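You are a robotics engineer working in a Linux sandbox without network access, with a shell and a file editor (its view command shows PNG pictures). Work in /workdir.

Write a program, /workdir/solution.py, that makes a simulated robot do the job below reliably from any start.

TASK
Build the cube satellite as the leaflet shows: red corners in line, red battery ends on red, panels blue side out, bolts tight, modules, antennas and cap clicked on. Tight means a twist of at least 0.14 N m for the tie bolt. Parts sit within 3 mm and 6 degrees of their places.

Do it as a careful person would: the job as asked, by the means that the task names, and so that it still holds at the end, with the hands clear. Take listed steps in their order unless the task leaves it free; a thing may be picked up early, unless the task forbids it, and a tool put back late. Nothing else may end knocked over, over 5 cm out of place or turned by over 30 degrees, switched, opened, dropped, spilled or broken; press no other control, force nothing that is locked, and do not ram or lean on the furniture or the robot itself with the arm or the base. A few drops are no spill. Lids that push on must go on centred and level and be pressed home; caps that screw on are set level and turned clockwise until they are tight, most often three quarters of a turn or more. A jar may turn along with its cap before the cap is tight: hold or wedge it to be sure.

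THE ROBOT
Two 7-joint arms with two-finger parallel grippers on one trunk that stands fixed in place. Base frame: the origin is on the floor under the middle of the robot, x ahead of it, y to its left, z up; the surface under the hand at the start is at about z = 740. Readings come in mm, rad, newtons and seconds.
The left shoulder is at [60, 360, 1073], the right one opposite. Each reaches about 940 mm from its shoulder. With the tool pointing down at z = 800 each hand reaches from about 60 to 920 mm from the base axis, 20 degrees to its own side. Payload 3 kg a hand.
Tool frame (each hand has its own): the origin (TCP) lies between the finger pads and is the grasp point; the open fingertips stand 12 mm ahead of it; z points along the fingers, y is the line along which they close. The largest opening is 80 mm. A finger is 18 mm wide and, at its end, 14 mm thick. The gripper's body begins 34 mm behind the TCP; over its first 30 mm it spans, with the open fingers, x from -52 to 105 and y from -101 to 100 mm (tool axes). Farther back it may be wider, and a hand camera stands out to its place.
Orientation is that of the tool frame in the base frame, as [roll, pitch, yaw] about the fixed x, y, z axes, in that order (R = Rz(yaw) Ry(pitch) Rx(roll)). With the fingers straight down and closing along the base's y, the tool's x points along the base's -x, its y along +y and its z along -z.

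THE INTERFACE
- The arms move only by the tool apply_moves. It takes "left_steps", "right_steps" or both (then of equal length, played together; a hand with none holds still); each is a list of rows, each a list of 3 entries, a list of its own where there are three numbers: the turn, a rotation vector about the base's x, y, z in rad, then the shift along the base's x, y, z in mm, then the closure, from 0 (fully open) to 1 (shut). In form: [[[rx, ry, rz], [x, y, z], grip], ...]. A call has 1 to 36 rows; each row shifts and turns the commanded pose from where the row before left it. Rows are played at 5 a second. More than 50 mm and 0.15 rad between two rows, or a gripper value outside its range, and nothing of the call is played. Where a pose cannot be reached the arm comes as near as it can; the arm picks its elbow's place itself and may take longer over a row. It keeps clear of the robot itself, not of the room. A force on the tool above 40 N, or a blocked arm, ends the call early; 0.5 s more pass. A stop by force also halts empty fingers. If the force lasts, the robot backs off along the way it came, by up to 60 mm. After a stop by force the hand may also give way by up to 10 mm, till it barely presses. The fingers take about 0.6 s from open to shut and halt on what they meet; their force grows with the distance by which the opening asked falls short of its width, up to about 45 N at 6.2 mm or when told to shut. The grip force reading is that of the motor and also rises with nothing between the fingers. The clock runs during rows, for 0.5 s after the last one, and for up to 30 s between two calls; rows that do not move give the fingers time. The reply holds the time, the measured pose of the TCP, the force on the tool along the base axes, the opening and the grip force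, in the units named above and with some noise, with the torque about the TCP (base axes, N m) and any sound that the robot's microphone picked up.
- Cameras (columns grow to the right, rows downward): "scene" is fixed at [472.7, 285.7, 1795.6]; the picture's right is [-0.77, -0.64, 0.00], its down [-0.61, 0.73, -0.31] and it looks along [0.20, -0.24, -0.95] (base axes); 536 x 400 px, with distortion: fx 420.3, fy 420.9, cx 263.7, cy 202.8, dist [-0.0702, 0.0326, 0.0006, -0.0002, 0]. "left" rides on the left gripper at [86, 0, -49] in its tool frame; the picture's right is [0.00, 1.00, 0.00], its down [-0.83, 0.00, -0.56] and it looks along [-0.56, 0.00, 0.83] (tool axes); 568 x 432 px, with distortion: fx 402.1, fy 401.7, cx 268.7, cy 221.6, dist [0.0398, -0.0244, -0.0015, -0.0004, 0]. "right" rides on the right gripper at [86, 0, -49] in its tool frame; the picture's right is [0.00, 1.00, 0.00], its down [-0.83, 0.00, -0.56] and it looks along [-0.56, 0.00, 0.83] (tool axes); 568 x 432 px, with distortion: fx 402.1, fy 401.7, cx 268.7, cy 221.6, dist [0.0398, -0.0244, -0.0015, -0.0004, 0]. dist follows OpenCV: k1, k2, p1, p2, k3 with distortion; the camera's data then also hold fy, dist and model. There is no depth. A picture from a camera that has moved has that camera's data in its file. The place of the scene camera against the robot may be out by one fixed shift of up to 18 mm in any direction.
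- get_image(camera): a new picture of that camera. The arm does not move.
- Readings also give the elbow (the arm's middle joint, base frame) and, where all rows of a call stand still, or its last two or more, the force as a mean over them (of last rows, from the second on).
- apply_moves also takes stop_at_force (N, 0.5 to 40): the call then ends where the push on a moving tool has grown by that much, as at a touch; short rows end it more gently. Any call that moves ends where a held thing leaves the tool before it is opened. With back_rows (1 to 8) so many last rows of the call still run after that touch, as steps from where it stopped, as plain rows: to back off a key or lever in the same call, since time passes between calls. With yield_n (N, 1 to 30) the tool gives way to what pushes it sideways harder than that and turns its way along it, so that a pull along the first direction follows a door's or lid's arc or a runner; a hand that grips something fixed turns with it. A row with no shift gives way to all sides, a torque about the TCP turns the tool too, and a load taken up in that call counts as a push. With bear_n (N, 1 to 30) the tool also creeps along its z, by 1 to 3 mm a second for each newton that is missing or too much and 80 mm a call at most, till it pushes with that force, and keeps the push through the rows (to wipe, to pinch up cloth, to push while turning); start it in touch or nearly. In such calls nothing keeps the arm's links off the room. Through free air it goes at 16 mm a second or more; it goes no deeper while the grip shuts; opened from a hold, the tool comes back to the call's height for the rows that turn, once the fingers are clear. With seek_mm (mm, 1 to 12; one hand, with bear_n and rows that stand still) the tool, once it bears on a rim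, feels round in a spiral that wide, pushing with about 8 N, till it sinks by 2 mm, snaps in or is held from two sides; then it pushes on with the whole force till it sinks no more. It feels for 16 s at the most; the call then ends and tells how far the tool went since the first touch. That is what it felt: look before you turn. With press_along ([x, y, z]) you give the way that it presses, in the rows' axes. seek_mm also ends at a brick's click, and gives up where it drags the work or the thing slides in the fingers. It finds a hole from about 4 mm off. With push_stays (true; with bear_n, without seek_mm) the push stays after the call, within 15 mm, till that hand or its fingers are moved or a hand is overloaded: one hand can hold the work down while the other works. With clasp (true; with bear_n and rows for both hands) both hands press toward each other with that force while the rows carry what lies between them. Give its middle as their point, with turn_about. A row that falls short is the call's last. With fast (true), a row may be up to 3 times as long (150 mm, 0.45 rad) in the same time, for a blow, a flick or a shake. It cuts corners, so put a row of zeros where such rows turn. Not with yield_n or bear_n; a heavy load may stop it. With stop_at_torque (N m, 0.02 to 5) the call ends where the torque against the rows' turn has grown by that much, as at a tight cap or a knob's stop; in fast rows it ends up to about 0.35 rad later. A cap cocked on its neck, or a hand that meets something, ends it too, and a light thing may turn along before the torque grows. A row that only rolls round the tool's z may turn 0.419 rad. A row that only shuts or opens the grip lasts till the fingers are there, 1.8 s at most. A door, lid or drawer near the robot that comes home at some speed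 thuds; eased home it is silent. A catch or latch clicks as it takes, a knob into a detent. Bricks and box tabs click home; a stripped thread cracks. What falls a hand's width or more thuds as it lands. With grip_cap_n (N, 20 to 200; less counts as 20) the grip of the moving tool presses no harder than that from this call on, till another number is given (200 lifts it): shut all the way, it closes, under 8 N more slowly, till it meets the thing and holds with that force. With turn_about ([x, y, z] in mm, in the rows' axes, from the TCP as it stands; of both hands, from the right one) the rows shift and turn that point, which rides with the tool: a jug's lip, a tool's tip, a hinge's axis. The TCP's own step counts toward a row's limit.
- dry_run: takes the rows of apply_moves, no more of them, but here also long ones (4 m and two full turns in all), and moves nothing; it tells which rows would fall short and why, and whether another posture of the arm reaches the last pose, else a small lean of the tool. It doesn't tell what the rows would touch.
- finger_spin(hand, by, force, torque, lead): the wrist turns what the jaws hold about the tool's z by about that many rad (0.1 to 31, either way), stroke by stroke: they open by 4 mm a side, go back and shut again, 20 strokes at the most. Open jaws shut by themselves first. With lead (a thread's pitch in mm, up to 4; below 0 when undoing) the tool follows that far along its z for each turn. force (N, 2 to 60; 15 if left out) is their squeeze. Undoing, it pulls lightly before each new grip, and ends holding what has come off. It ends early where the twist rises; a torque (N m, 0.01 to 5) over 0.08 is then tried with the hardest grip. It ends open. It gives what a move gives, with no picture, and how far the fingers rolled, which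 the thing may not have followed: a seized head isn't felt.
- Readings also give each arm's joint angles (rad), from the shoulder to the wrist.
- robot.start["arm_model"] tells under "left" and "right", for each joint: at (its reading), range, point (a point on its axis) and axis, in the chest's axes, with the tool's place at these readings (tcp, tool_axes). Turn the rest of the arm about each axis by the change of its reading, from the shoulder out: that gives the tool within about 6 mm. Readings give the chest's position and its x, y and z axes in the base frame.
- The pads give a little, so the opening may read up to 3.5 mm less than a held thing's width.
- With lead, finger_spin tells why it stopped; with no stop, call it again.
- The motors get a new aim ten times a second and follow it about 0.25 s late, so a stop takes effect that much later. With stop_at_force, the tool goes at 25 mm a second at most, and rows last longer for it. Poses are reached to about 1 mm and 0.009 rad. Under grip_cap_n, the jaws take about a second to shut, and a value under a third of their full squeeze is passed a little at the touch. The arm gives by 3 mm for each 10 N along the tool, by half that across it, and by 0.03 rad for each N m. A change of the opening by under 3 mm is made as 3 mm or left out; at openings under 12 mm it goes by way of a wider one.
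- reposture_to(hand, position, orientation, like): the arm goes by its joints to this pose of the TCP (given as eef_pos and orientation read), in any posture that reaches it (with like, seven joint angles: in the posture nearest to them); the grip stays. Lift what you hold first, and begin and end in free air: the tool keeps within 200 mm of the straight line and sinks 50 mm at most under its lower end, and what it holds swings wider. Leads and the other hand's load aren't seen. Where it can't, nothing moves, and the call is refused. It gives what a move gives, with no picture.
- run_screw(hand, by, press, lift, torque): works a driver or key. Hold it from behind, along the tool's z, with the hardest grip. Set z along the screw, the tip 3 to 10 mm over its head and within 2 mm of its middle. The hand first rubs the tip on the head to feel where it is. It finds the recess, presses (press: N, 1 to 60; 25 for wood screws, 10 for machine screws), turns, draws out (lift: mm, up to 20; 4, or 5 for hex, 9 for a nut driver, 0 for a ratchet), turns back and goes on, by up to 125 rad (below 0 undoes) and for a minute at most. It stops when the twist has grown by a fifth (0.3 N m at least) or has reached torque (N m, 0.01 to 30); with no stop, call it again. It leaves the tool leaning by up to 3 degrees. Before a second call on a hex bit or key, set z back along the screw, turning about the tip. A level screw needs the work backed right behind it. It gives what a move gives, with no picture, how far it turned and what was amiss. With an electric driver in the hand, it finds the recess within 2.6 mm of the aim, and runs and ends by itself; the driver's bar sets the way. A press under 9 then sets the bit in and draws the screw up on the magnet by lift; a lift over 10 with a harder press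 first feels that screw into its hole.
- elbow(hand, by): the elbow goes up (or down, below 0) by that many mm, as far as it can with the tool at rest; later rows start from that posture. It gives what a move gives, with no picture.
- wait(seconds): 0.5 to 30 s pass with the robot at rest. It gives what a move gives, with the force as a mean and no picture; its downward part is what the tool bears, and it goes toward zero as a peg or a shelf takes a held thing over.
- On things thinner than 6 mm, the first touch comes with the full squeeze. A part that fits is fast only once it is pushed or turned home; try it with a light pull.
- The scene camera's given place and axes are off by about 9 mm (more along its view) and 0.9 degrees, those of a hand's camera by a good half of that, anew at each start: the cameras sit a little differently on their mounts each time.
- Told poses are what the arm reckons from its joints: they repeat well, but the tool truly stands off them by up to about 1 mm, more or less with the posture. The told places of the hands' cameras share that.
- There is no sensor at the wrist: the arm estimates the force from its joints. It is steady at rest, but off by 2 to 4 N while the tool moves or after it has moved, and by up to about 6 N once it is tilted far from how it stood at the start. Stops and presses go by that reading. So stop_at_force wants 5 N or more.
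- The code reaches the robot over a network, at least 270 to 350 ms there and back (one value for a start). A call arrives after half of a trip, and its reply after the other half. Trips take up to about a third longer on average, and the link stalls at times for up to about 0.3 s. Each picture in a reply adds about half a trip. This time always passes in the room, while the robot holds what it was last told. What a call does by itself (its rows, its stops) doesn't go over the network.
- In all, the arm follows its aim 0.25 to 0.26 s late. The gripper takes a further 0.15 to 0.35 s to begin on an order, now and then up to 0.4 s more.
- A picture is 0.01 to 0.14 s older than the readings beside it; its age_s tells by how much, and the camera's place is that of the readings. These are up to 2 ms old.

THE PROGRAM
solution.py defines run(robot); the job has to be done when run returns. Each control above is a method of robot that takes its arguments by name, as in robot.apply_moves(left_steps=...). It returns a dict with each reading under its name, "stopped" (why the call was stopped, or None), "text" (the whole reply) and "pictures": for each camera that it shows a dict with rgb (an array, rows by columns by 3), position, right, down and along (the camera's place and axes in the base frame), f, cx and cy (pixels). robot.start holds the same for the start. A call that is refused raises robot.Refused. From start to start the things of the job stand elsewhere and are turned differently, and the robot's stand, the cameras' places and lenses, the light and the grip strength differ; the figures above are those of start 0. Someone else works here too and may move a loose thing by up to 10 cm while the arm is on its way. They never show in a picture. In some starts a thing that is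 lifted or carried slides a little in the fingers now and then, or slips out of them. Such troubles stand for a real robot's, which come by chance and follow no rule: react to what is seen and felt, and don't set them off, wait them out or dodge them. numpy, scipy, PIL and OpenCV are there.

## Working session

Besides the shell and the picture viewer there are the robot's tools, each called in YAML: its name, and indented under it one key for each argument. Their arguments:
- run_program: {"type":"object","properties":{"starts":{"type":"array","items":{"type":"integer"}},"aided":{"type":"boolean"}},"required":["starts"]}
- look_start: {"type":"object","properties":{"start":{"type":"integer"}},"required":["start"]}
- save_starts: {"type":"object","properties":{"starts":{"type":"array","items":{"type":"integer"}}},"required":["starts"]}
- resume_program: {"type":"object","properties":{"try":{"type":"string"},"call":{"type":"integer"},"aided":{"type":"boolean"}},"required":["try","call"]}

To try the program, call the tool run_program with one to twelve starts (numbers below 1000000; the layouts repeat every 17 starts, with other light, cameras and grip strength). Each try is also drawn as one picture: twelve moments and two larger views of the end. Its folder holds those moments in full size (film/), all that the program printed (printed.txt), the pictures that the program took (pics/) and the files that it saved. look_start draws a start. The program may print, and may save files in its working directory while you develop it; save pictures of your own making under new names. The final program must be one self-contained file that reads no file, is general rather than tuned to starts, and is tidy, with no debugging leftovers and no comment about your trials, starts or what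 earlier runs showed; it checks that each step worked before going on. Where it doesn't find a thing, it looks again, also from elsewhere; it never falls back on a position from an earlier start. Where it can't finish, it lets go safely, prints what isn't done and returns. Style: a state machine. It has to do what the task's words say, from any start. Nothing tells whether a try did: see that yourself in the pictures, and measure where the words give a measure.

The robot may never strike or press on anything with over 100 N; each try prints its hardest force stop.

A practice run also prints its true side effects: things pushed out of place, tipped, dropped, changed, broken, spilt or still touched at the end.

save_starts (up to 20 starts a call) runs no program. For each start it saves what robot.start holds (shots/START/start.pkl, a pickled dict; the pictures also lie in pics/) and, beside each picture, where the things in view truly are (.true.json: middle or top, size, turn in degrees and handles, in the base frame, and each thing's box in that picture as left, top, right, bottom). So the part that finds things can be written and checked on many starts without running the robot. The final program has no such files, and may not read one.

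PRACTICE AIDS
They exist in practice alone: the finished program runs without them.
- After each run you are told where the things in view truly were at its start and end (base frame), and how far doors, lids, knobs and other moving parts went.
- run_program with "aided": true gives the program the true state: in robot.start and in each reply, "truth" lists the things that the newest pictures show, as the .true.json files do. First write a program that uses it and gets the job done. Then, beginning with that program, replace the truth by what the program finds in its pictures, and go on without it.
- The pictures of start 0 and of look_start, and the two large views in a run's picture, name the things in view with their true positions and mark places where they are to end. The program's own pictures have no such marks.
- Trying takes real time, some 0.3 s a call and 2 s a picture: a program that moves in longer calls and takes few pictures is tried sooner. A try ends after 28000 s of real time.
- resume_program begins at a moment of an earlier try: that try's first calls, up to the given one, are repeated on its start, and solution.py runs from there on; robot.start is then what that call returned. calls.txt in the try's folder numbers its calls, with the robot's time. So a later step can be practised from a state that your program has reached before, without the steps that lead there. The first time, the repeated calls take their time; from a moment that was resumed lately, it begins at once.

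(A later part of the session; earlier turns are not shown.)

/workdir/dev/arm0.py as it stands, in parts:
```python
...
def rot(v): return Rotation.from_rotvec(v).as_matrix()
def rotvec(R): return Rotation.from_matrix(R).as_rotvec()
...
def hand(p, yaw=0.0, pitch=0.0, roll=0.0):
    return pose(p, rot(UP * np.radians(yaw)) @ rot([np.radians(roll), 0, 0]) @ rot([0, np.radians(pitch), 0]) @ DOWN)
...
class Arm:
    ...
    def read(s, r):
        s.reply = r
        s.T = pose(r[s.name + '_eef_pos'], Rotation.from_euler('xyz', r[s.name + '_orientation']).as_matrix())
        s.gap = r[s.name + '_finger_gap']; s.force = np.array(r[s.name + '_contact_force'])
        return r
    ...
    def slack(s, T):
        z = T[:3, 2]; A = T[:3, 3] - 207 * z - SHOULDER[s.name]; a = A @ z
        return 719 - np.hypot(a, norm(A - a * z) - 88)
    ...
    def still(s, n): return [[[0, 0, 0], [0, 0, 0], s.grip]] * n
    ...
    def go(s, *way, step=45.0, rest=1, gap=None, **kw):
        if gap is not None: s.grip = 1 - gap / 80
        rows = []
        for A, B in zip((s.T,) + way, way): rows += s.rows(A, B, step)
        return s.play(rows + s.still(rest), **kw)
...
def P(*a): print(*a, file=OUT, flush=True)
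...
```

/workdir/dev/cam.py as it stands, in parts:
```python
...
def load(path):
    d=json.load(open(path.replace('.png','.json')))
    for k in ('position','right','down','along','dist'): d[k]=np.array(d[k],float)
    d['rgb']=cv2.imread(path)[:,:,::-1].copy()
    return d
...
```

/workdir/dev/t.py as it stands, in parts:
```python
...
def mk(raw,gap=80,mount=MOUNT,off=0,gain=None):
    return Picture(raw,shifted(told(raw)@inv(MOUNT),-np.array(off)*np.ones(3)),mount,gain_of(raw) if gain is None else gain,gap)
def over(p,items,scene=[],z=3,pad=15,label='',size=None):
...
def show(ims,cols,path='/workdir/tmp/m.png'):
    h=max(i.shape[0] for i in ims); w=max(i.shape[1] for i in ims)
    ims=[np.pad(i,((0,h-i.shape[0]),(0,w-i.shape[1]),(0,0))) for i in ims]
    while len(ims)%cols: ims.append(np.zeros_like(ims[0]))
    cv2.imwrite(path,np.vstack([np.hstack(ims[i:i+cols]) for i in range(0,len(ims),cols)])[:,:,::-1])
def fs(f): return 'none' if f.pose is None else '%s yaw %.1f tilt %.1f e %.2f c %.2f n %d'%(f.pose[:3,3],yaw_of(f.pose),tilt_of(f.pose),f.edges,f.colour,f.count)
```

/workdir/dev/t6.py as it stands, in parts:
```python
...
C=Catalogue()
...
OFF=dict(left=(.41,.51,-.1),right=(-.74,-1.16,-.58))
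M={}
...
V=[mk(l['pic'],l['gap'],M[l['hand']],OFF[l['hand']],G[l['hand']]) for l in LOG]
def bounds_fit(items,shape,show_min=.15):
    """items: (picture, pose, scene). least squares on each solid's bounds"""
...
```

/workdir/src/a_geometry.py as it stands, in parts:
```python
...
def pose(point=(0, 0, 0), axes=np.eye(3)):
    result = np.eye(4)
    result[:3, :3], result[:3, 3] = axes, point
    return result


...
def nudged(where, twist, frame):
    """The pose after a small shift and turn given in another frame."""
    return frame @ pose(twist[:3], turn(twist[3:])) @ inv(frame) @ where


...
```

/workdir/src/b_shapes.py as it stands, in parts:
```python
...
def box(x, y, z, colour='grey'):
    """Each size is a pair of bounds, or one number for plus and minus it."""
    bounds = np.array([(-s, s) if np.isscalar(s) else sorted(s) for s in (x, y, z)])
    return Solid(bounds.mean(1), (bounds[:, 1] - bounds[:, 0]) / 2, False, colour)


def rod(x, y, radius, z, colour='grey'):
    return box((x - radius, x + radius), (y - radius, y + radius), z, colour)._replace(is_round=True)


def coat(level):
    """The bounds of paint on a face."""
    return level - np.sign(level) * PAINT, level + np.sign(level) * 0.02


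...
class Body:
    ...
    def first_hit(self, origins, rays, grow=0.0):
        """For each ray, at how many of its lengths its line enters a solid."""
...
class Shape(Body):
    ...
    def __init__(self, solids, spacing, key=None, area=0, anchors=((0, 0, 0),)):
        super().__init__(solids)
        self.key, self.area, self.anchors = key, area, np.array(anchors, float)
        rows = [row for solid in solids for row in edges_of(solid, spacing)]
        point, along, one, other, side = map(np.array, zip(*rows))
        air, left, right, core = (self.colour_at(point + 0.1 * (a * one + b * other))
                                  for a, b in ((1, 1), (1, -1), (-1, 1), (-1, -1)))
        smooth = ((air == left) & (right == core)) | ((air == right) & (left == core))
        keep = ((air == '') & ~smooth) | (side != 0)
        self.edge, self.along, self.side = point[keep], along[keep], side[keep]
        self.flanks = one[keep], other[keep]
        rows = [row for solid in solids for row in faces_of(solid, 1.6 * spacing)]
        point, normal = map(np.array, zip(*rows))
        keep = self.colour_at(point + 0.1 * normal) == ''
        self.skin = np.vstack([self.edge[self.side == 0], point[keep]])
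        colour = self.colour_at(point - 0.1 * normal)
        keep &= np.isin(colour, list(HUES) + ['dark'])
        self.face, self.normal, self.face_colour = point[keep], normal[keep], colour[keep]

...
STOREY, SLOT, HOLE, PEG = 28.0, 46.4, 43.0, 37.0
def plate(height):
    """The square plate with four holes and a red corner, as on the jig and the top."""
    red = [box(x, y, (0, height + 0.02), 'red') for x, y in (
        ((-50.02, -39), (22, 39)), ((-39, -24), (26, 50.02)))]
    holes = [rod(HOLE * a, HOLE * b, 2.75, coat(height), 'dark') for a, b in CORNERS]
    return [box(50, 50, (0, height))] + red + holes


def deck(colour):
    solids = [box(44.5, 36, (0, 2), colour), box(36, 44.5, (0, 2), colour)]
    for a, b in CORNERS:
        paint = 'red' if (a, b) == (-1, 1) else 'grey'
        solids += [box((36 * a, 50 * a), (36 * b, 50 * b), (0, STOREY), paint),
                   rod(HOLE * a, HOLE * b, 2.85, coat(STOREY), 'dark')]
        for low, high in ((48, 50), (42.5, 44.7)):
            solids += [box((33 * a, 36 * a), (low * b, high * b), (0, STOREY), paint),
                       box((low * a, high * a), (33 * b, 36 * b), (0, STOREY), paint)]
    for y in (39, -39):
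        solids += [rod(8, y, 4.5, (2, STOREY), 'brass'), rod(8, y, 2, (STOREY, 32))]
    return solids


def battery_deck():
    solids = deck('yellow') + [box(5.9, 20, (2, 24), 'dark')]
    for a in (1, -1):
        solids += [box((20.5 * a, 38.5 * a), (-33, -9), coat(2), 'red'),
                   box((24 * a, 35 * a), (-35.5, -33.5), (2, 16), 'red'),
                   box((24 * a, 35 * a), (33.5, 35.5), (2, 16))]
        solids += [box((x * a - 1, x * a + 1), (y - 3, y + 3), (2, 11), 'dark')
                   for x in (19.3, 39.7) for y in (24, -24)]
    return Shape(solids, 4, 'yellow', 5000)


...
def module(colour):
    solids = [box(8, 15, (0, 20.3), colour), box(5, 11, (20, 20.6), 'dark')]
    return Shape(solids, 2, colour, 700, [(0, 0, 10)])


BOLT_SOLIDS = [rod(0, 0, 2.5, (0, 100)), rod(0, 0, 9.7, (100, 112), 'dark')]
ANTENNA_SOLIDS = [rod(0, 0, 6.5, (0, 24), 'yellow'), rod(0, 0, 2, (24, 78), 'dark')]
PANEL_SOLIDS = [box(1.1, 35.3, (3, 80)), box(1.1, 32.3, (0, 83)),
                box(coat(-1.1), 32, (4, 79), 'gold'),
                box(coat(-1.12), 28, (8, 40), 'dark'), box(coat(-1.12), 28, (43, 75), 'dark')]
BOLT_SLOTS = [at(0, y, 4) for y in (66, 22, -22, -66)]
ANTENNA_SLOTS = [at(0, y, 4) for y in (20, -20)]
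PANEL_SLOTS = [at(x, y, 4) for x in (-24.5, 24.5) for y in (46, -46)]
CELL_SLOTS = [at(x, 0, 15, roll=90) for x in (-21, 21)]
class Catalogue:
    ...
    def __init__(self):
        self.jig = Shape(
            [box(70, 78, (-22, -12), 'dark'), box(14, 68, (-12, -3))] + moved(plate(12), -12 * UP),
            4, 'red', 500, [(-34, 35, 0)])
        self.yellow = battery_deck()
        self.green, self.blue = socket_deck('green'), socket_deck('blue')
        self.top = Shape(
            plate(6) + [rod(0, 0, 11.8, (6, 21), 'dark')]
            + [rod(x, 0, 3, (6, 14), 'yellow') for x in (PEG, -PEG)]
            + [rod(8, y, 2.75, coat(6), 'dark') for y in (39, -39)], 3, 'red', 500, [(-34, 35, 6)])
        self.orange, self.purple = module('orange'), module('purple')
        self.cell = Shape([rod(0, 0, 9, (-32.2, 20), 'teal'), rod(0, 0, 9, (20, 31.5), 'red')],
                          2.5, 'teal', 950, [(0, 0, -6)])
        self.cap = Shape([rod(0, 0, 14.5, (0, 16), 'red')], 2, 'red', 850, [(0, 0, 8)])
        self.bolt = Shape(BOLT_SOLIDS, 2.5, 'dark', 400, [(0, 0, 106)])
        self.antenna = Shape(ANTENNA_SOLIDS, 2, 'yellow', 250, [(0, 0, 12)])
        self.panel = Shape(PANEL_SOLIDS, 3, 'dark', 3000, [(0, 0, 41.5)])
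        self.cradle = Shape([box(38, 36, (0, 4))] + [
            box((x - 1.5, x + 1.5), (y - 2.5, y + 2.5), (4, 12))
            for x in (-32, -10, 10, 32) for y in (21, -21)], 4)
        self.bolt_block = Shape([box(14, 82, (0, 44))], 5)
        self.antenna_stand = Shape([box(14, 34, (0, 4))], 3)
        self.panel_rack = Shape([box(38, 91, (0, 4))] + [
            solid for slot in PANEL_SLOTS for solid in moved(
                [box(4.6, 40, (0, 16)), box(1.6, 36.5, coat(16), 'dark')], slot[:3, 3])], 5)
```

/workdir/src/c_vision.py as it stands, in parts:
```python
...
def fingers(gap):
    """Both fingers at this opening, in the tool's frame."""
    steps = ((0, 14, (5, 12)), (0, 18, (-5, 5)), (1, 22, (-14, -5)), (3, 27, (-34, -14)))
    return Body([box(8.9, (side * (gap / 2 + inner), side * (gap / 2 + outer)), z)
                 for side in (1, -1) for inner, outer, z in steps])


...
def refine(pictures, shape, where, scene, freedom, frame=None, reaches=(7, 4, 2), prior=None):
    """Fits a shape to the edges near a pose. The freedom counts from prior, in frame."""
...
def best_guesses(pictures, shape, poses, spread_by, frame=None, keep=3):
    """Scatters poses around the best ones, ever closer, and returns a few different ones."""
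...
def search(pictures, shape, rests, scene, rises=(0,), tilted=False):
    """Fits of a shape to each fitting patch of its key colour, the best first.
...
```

View /workdir/tmp/m.png

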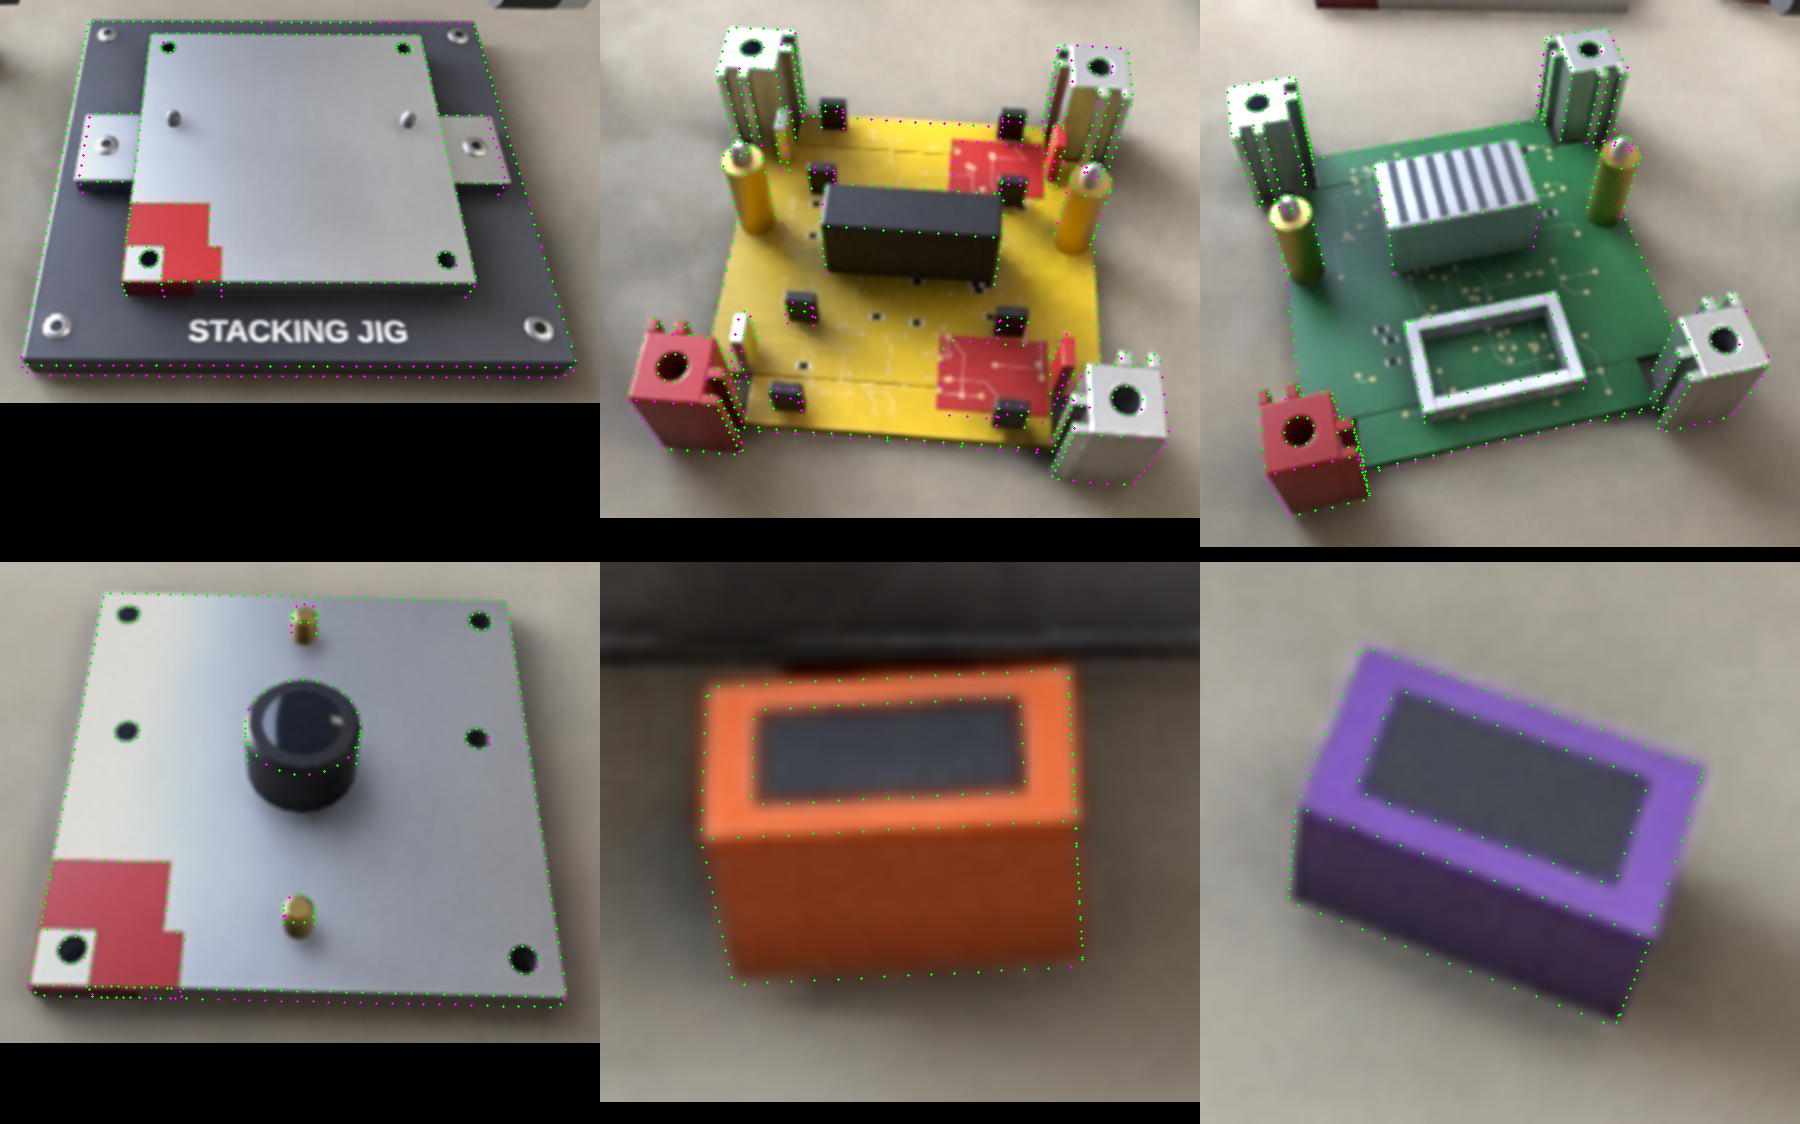

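```bash
cd /workdir && python - <<'E'
s=open('src/b_shapes.py').read()
s=s.replace("keep = ((air == '') & ~smooth) | (side != 0)","keep = (((air == '') | (left == '') | (right == '')) & ~smooth) | (side != 0)")
s=s.replace("box(14, 68, (-12, -3))","box(13.9, 69, (-12, -3.5))").replace("box(70, 78, (-22, -12), 'dark')","box(69.8, 77.8, (-22, -12), 'dark')")
s=s.replace("rod(HOLE * a, HOLE * b, 2.75, coat(height)","rod(HOLE * a, HOLE * b, 2.6, coat(height)").replace("rod(8, y, 2.75, coat(6)","rod(8, y, 2.45, coat(6)")
s=s.replace("box(8, 15, (0, 20.3), colour), box(5, 11, (20, 20.6), 'dark')","box(8, 15, (0, 20), colour), box(5, 11, (19.7, 20.3), 'dark')")
s=s.replace("rod(x, 0, 3, (6, 14), 'yellow')","rod(x, 0, 3, (6, 13.3), 'yellow')").replace("(6, 21), 'dark'","(6, 20.8), 'dark'")
open('src/b_shapes.py','w').write(s)
E
cat > dev/t3.py <<'E'
exec(open('/workdir/dev/t6.py').read())
ims=[]
FREE=(20,20,.3,.1,.1,.5)
B=at(730,-116,740.3); A=at(730,-265,740.3); P=at(844.5,-170,740.3); K=at(630,-70,740.3)
scene=[(C.cradle,K),(C.bolt_block,B),(C.antenna_stand,A),(C.panel_rack,P)]+[(C.bolt,B@s) for s in BOLT_SLOTS]+[(C.antenna,A@s) for s in ANTENNA_SLOTS]+[(C.panel,P@s) for s in PANEL_SLOTS]+[(C.cell,K@s) for s in CELL_SLOTS]
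for name,idx,Ts,fr in (('jig',list(range(11))+list(range(61,66)),[at(770,100,762)],STANDING),('yellow',range(11,16),[at(623.2,271.6,740,-4.67)],STANDING),('green',range(16,21),[at(648.3,418.7,740,13)],STANDING),
   ('cradle',range(36,41),[K],STANDING),('cell',range(36,41),[K@s for s in CELL_SLOTS],FREE),('bolt_block',range(51,56),[B],STANDING),('bolt',range(51,56),[B@s for s in BOLT_SLOTS],FREE),
   ('antenna_stand',range(46,51),[A],STANDING),('antenna',range(46,51),[A@s for s in ANTENNA_SLOTS],FREE),('panel_rack',range(56,61),[P],STANDING),('panel',range(56,61),[P@s for s in PANEL_SLOTS],FREE),('cap',range(46,51),None,STANDING)):
    sh=getattr(C,name); ps=[V[i] for i in idx]; items=[]; fits=[]
    if Ts is None: Ts=[search(ps[:1],sh,[at()],[])[0].pose]
    for T in Ts:
        sc=[s for s in scene if not(s[0] is sh and np.allclose(s[1],T))]
        f=refine(ps,sh,T,sc,fr,reaches=(7,4,2,2)); print(name,fs(f)); items+=[(p,f.pose,sc) for p in ps]; fits.append((sh,f.pose))
    bounds_fit(items,sh,.35 if name in('yellow','green') else .15)
    if name not in('jig','yellow','green'): ims.append(over(ps[0],fits,sc if len(Ts)==1 else [s for s in scene if s[0] is not sh],size=560))
show(ims,3)
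E
python dev/t3.py
```

```text
jig [770.12  99.62 762.46] yaw 0.0 tilt 0.1 e 0.73 c 0.61 n 7184
   0 dark [  0.   0. -17.]  y -77.80>-77.52 y 77.80>77.61 z -22.00>-21.74 z -12.00>-11.30
   1 grey [ 0.  0. -8.]  x 13.90>13.73 y -69.00>-69.21 z -12.00>-11.65
   2 grey [ 0.  0. -6.]  z -12.00>-10.81 z 0.00>-0.21
   3 red [-45.  30.  -6.]  y 39.00>38.85 z 0.02>-0.16
   4 red [-32.  38.  -6.]  x -39.00>-38.85 z 0.02>-0.13
   5 dark [43. 43. -0.]  z 0.02>-0.44
   6 dark [ 43. -43.  -0.]  z 0.02>-0.37
   7 dark [-43. -43.  -0.]  z 0.02>-0.18
   8 dark [-43.  43.  -0.]  z 0.02>-0.31
yellow [623.18 271.58 740.03] yaw -4.6 tilt 0.0 e 0.67 c 0.84 n 4288
   0 yellow [0. 0. 1.]  z 0.00>0.93
   1 yellow [0. 0. 1.]  z 2.00>2.78
   8 grey [ 43. -43.  14.]  x 50.00>49.51
   20 red [-43.  43.  14.]  x -50.00>-49.62
   22 red [-34.  49.  14.]  y 50.00>49.62
   31 red [ 30. -21.   2.]  y -9.00>-8.42 z 2.02>2.97
   36 dark [40. 24.  6.]  y 21.00>20.25
   37 dark [ 40. -24.   6.]  y -21.00>-20.43
   41 dark [-19.  24.   6.]  x -20.30>-19.90 y 27.00>26.58
   42 dark [-19. -24.   6.]  x -20.30>-19.89
   44 dark [-40. -24.   6.]  y -21.00>-20.44
green [648.25 418.66 739.86] yaw 13.1 tilt 0.1 e 0.80 c 0.87 n 3721
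   0 green [0. 0. 1.]  z 0.00>1.73
   29 grey [  8. -39.  30.]  z 32.00>31.62
cradle [630.14 -69.75 740.68] yaw 0.1 tilt 0.0 e 0.83 c 0.50 n 754
   0 grey [0. 0. 2.]  x 38.00>37.85 z 0.00>-0.85 z 4.00>4.32
   1 grey [-32.  21.   8.]  x -33.50>-33.84 x -30.50>-30.68 y 18.50>18.88
   2 grey [-32. -21.   8.]  x -30.50>-30.70 y -18.50>-18.77
   4 grey [-10. -21.   8.]  x -8.50>-8.69
   5 grey [10. 21.  8.]  y 18.50>18.83
   6 grey [ 10. -21.   8.]  x 8.50>8.30 y -18.50>-18.70
cell [608.69 -69.75 755.  ] yaw 0.5 tilt 91.5 e 0.84 c 0.90 n 503
cell [650.45 -69.69 755.05] yaw 0.7 tilt 91.6 e 0.89 c 0.89 n 495
bolt_block [ 730.19 -114.85  740.21] yaw 0.0 tilt 0.0 e 0.90 c 0.50 n 594
   0 grey [ 0.  0. 22.]  y -82.00>-81.81 y 82.00>81.72 z 44.00>44.18
bolt [729.93 -48.95 744.14] yaw -0.6 tilt 0.8 e 0.79 c 0.57 n 375
bolt [731.02 -93.02 744.11] yaw 1.6 tilt 1.1 e 0.77 c 0.81 n 402
bolt [ 730.46 -137.03  744.12] yaw -19.5 tilt 0.6 e 0.74 c 0.80 n 414
bolt [ 731.13 -181.22  744.17] yaw -9.4 tilt 1.1 e 0.73 c 0.89 n 386
   1 dark [  0.   0. 106.]  z 100.00>99.78 z 112.00>111.54
antenna_stand [ 730.22 -264.93  740.69] yaw 0.1 tilt 0.0 e 0.93 c 0.50 n 429
   0 grey [0. 0. 2.]  x 14.00>13.76 z 0.00>-0.84 z 4.00>4.46
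antenna [ 729.82 -245.28  744.43] yaw 1.7 tilt 0.2 e 0.83 c 0.85 n 589
antenna [ 730.02 -285.19  744.37] yaw -0.0 tilt 0.1 e 0.81 c 0.86 n 611
   0 yellow [ 0.  0. 12.]  r 6.50>6.78 z 0.00>1.03
panel_rack [ 844.41 -170.01  739.85] yaw 0.2 tilt 0.0 e 0.60 c 0.04 n 1604
   0 grey [0. 0. 2.]  z 4.00>4.40
   1 grey [-24.  46.  12.]  y 6.00>6.16 y 86.00>85.68 z 20.00>19.76
   2 dark [-24.  46.  20.]  x -26.10>-25.34 x -22.90>-22.68 z 20.02>19.75
   3 grey [-24. -46.  12.]  y -86.00>-85.55 z 4.00>3.83 z 20.00>19.84
   4 dark [-24. -46.  20.]  x -26.10>-25.54
   5 grey [24. 46. 12.]  x 19.90>19.13 y 6.00>6.22 y 86.00>85.75
   6 dark [24. 46. 20.]  x 22.90>22.75 z 20.02>19.74
   7 grey [ 24. -46.  12.]  x 19.90>19.06 y -86.00>-85.74
   8 dark [ 24. -46.  20.]  x 22.90>22.56
panel [ 820.23 -124.32  743.65] yaw -0.1 tilt 1.2 e 0.86 c 1.00 n 1109
panel [ 821.21 -216.29  743.58] yaw 0.0 tilt 1.8 e 0.88 c 1.00 n 1209
panel [ 866.4  -123.99  744.  ] yaw 0.2 tilt 1.0 e 0.65 c 0.70 n 1311
panel [ 868.41 -215.89  743.88] yaw 0.1 tilt 1.8 e 0.93 c 0.87 n 1341
   0 grey [ 0.  0. 42.]  x -1.10>-0.94 y 35.30>35.15
   1 grey [ 0.  0. 42.]  y -32.30>-32.93 y 32.30>32.61 z 83.00>82.67
   3 dark [-1.  0. 24.]  y -28.00>-27.61 y 28.00>27.69 z 40.00>39.82
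   4 dark [-1.  0. 59.]  y -28.00>-27.67 y 28.00>27.63 z 43.00>42.69 z 75.00>75.19
cap [ 728.77 -367.59  740.32] yaw 34.8 tilt 0.1 e 0.91 c 1.00 n 413
   0 red [0. 0. 8.]  z 0.00>-0.16
```

View /workdir/tmp/m.png

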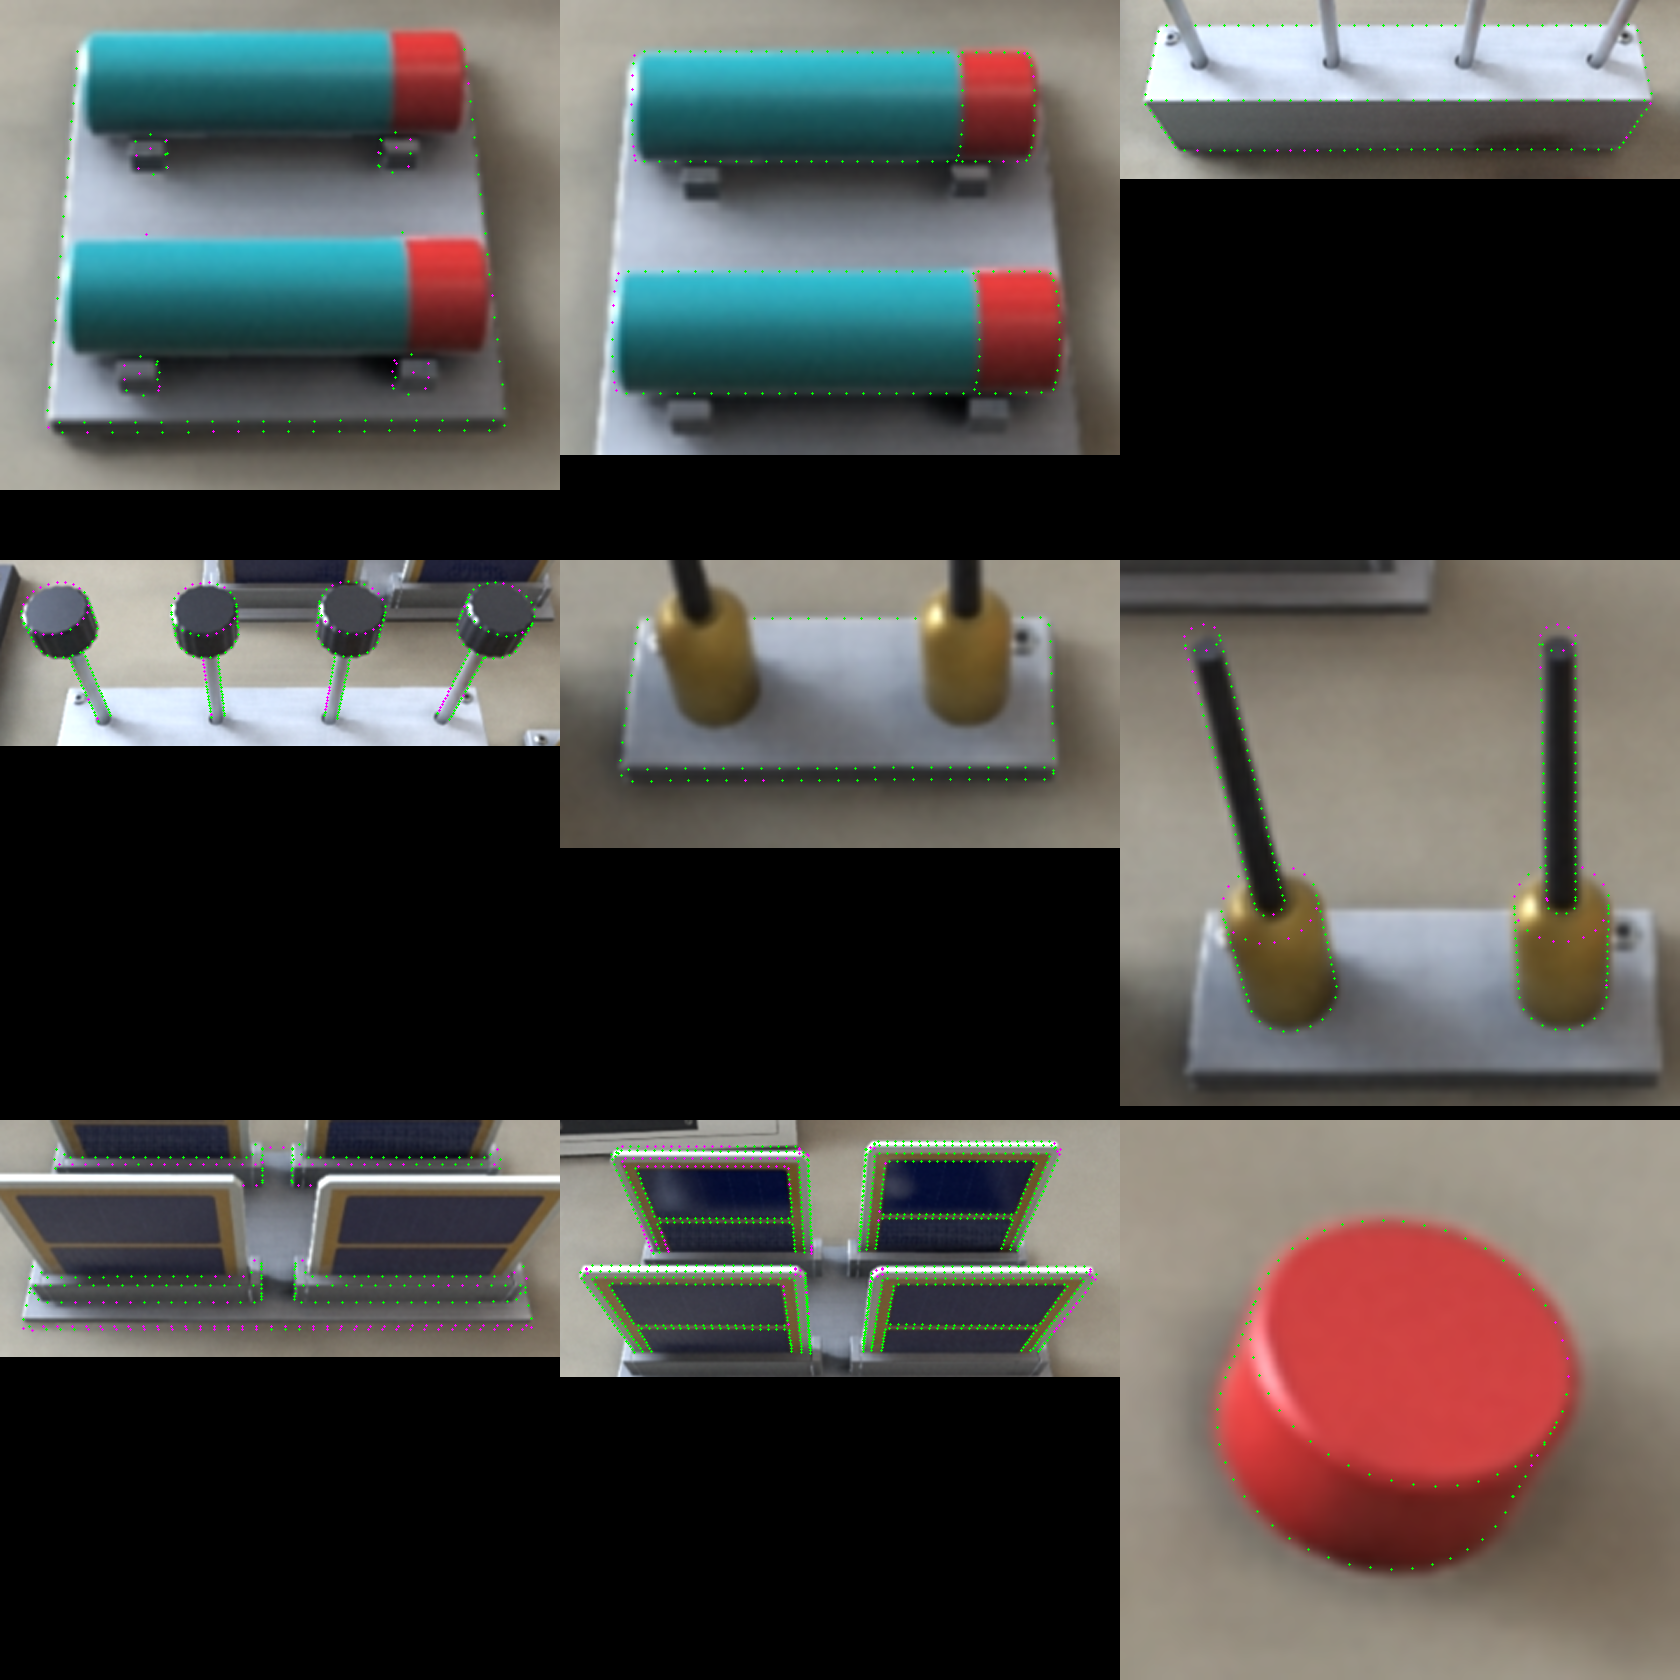

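```bash
cd /workdir && python - <<'E'
s=open('src/b_shapes.py').read()
s=s.replace("rod(0, 0, 9.7, (100, 112), 'dark')","rod(0, 0, 9.7, (99.8, 111.5), 'dark')")
s=s.replace("[rod(0, 0, 6.5, (0, 24), 'yellow'), rod(0, 0, 2, (24, 78), 'dark')]","[rod(0, 0, 6.7, (1, 21), 'yellow'), rod(0, 0, 5, (0, 24), 'yellow'),\n                  rod(0, 0, 2, (24, 76.5), 'dark')]")
s=s.replace("""[box(1.1, 35.3, (3, 80)), box(1.1, 32.3, (0, 83)),
                box(coat(-1.1), 32, (4, 79), 'gold'),
                box(coat(-1.12), 28, (8, 40), 'dark'), box(coat(-1.12), 28, (43, 75), 'dark')]""","""[box(1, 35.2, (2.5, 80.3)), box(1, 32.8, (0, 82.8)),
                box(coat(-1), 32, (4, 79), 'gold'), box(coat(-1.02), 27.7, (7.6, 39.9), 'dark'),
                box(coat(-1.02), 27.7, (42.8, 75.2), 'dark')]""")
s=s.replace("for x in (-24.5, 24.5)","for x in (-24, 24)").replace("box(38, 91, (0, 4))","box(35, 90, (0, 4))").replace("box(4.6, 40, (0, 16)), box(1.6, 36.5, coat(16), 'dark')","box(5, 39.7, (0, 16)), box(1.7, 36.5, coat(16), 'slot')")
s=s.replace("box(44.5, 36, (0, 2), colour), box(36, 44.5, (0, 2), colour)","box(44.5, 36, (1, 2.6), colour), box(36, 44.5, (1, 2.6), colour)").replace("(-33, -9), coat(2)","(-33, -8.7), coat(2.6)").replace("(y - 3, y + 3), (2, 11)","(y - 3.3, y + 3.3), (2, 11)")
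s=s.replace("box((-69.8","box((-69.8").replace("box(69.8, 77.8, (-22, -12), 'dark'), box(13.9, 69, (-12, -3.5))","box(69.8, 77.6, (-22, -11.5), 'dark'), box(13.8, 69.1, (-12, -3.5))")
open('src/b_shapes.py','w').write(s)
E
cat > dev/t4.py <<'E'
exec(open('/workdir/dev/t6.py').read())
L=pickle.load(open('/workdir/runs/018_start3/log.pkl','rb'))
def P3(i): return mk(L[i]['pic'],L[i]['gap'],off=OFF[L[i]['hand']])
ims=[]; items=[]
for i in (3,12,13,11,22):
    p=P3(i); T=at(844,-170,740)
    rng=np.random.default_rng(0); poses=np.array([nudged(T,rng.normal(size=6)*[7,7,7,.01,.01,.01],pose(T[:3,3])) for _ in range(1500)])
    g=best_guesses([p],C.panel_rack,poses,np.array([3,3,3,.01,.01,.01]),keep=6)
    f=max((refine([p],C.panel_rack,x,[],LOOSE,reaches=(7,4,3,2,2)) for x in g),key=merit); print(i,fs(f)); items.append((p,f.pose,[]))
    if i in(12,11): ims.append(over(p,[(C.panel_rack,f.pose)],size=700))
bounds_fit(items,C.panel_rack)
for i in (28,14):
    p=P3(i); im=np.uint8(np.clip(p.rgb*150,0,255)); u,v=np.meshgrid(np.arange(568),np.arange(432))
    rays=np.stack([(u-p.centre[0])/p.focal[0],(v-p.centre[1])/p.focal[1],np.ones_like(u)],-1).reshape(-1,3)@MOUNT[:3,:3].T
    m=np.isfinite(p.fingers.first_hit(MOUNT[:3,3],rays,1.2)).reshape(432,568)
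    im[cv2.morphologyEx(np.uint8(m),cv2.MORPH_GRADIENT,np.ones((2,2),np.uint8))>0]=(255,0,255)
    if i==28: crop=cv2.resize(im[90:170,240:320][::-1,::-1],None,fx=7,fy=7,interpolation=cv2.INTER_CUBIC)
    ims.append(cv2.resize(im[::-1,::-1],None,fx=1.2,fy=1.2))
for i,h in ((0,'left'),(41,'right')):
    p=V[i]; im=np.uint8(np.clip(p.rgb*150,0,255))
    rays=np.stack([(u-p.centre[0])/p.focal[0],(v-p.centre[1])/p.focal[1],np.ones_like(u)],-1).reshape(-1,3)@M[h][:3,:3].T
    m=np.isfinite(p.fingers.first_hit(M[h][:3,3],rays,1.2)).reshape(432,568)
    im[cv2.morphologyEx(np.uint8(m),cv2.MORPH_GRADIENT,np.ones((2,2),np.uint8))>0]=(255,0,255)
    if i==0: ims.append(cv2.resize(im[::-1,::-1],None,fx=1.2,fy=1.2))
ims.append(crop)
show(ims,3)
E
python dev/t4.py
```

```text
3 [ 847.69 -171.63  750.03] yaw -0.1 tilt 0.7 e 0.65 c 0.50 n 412
12 [ 848.43 -172.96  739.73] yaw -0.1 tilt 2.2 e 0.71 c 0.50 n 460
13 [ 848.74 -173.33  739.9 ] yaw -0.1 tilt 2.7 e 0.81 c 0.50 n 463
11 [ 841.24 -169.13  740.42] yaw 1.1 tilt 2.2 e 0.58 c 0.50 n 425
22 [ 846.39 -166.77  750.74] yaw -0.2 tilt 0.2 e 0.92 c 0.50 n 453
   0 grey [0. 0. 2.]  y -90.00>-90.29 z 4.00>3.41
   1 grey [-24.  46.  12.]  x -29.00>-29.23 y 6.30>6.13 z 4.00>4.76
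   3 grey [-24. -46.  12.]  x -29.00>-29.31 x -19.00>-18.64 y -6.30>-5.98 z 4.00>4.99 z 20.00>20.22
   4 slot [-24. -46.  20.]  x -25.70>-25.38
   5 grey [24. 46. 12.]  x 19.00>18.79 x 29.00>29.37 z 20.00>19.77
   6 slot [24. 46. 20.]  x 22.30>22.47 x 25.70>25.54
   7 grey [ 24. -46.  12.]  x 19.00>18.81 x 29.00>29.27 y -6.30>-6.03 z 4.00>4.15 z 20.00>19.75
   8 slot [ 24. -46.  20.]  x 25.70>25.50
```

View /workdir/tmp/m.png

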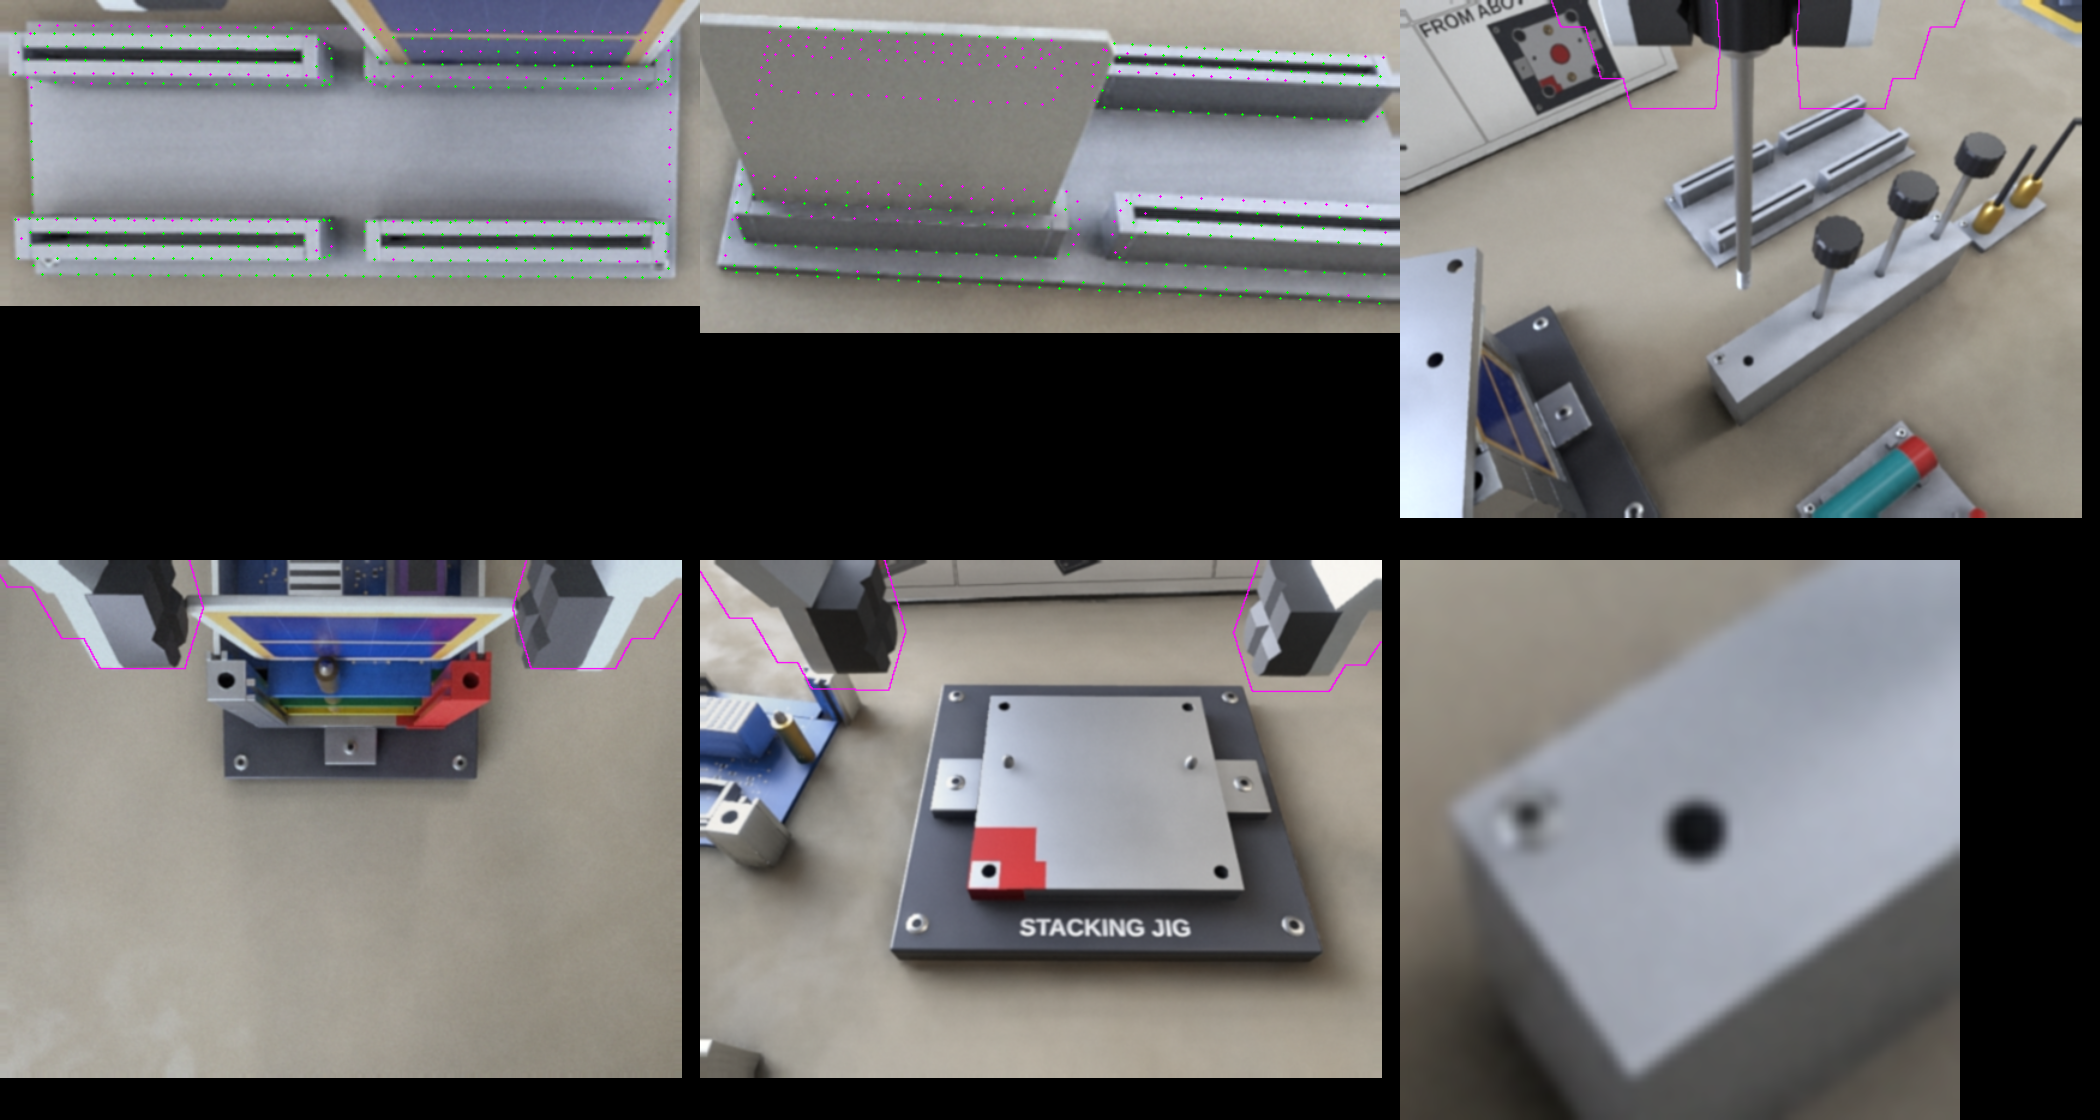

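```bash
cd /workdir && cat > dev/x8.py <<'E'
def run(robot):
    R = Arm(robot, 'right'); L = Arm(robot, 'left')
    def dry(A, tag, *way):
        rows = []
        for a, b in zip((A.T,) + way, way): rows += A.rows(a, b, 150)
        rows = [[rotvec(rot(b[0]) @ rot(a[0])).tolist(), np.add(a[1], b[1]).tolist(), 0] for a, b in zip(rows[::2], rows[1::2] + A.still(1))]
        t = time.time(); r = robot.dry_run(**{A.name + '_steps': rows})
        P(tag, len(rows), 'slack %.0f' % A.slack(way[-1]), '%.1fs' % (time.time() - t), {k: v for k, v in r.items() if k != 'pictures'})
    dry(R, 'other arm', hand((724, 100, 920), 180, 25))
    L.go(hand((400, 520, 1000)))
    dry(R, 'ok', hand((724, 100, 920), 180, 25))
    dry(R, 'far', hand((824, 100, 920), 180, 0))
    dry(R, 'right slot', hand((860, -216, 830), 180, 30), hand((770, 54, 925), 270, 30))
    dry(R, 'yaw', hand((700, -100, 900), 0, 0), hand((700, -100, 900), -110, 0))
    dry(R, 'yaw', hand((700, -100, 900), 180, 0), hand((700, -100, 900), 240, 0))
    P(robot.start['arm_model']['right'])
E
cat dev/arm0.py dev/x8.py > solution.py
```

```text
(no output)
```

run_program:
  starts: [3]
  aided: true

```text
start 3: the program ran to its end; ended at 5 s after 7 calls; force stops 0; side effects: none; picture: runs/021_start3/film.png
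truly, at the start (base frame, mm): yellow battery deck middle [619.0, 250.0, 757.0], turned -80.0 degrees; green computer deck middle [643.0, 448.0, 757.0], turned -103.0 degrees; blue radio deck middle [807.0, 290.0, 757.0], turned -111.0 degrees; top plate middle [801.0, 467.0, 751.0], turned -106.0 degrees; battery cell middle [609.0, -70.0, 755.0], turned -90.0 degrees; battery cell middle [651.0, -69.0, 755.0], turned -92.0 degrees; solar panel middle [820.0, -124.0, 785.0], turned -90.0 degrees; solar panel middle [820.0, -216.0, 785.0], turned -90.0 degrees; solar panel middle [868.0, -124.0, 785.0], turned -90.0 degrees; solar panel middle [870.0, -216.0, 785.0], turned -90.0 degrees; orange plug in module middle [654.0, -171.0, 750.0], turned -62.0 degrees; purple plug in module middle [598.0, -179.0, 750.0], turned -87.0 degrees; tie bolt middle [730.0, -50.0, 800.0], turned -90.0 degrees; tie bolt middle [730.0, -94.0, 800.0], turned -90.0 degrees; tie bolt middle [730.0, -138.0, 800.0], turned -90.0 degrees; tie bolt middle [730.0, -182.0, 800.0], turned -90.0 degrees
truly, at the end (base frame, mm): yellow battery deck middle [619.0, 250.0, 757.0], turned -80.0 degrees; green computer deck middle [643.0, 448.0, 757.0], turned -103.0 degrees; blue radio deck middle [807.0, 290.0, 757.0], turned -111.0 degrees; top plate middle [801.0, 467.0, 751.0], turned -106.0 degrees; battery cell middle [609.0, -70.0, 755.0], turned -90.0 degrees; battery cell middle [651.0, -69.0, 755.0], turned -92.0 degrees; solar panel middle [820.0, -124.0, 785.0], turned -90.0 degrees; solar panel middle [820.0, -216.0, 785.0], turned -90.0 degrees; solar panel middle [868.0, -124.0, 785.0], turned -90.0 degrees; solar panel middle [870.0, -216.0, 785.0], turned -90.0 degrees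; orange plug in module middle [654.0, -171.0, 750.0], turned -62.0 degrees; purple plug in module middle [598.0, -179.0, 750.0], turned -87.0 degrees; tie bolt middle [730.0, -50.0, 800.0], turned -90.0 degrees; tie bolt middle [730.0, -94.0, 800.0], turned -90.0 degrees; tie bolt middle [730.0, -138.0, 800.0], turned -90.0 degrees; tie bolt middle [730.0, -182.0, 800.0], turned -90.0 degrees
```

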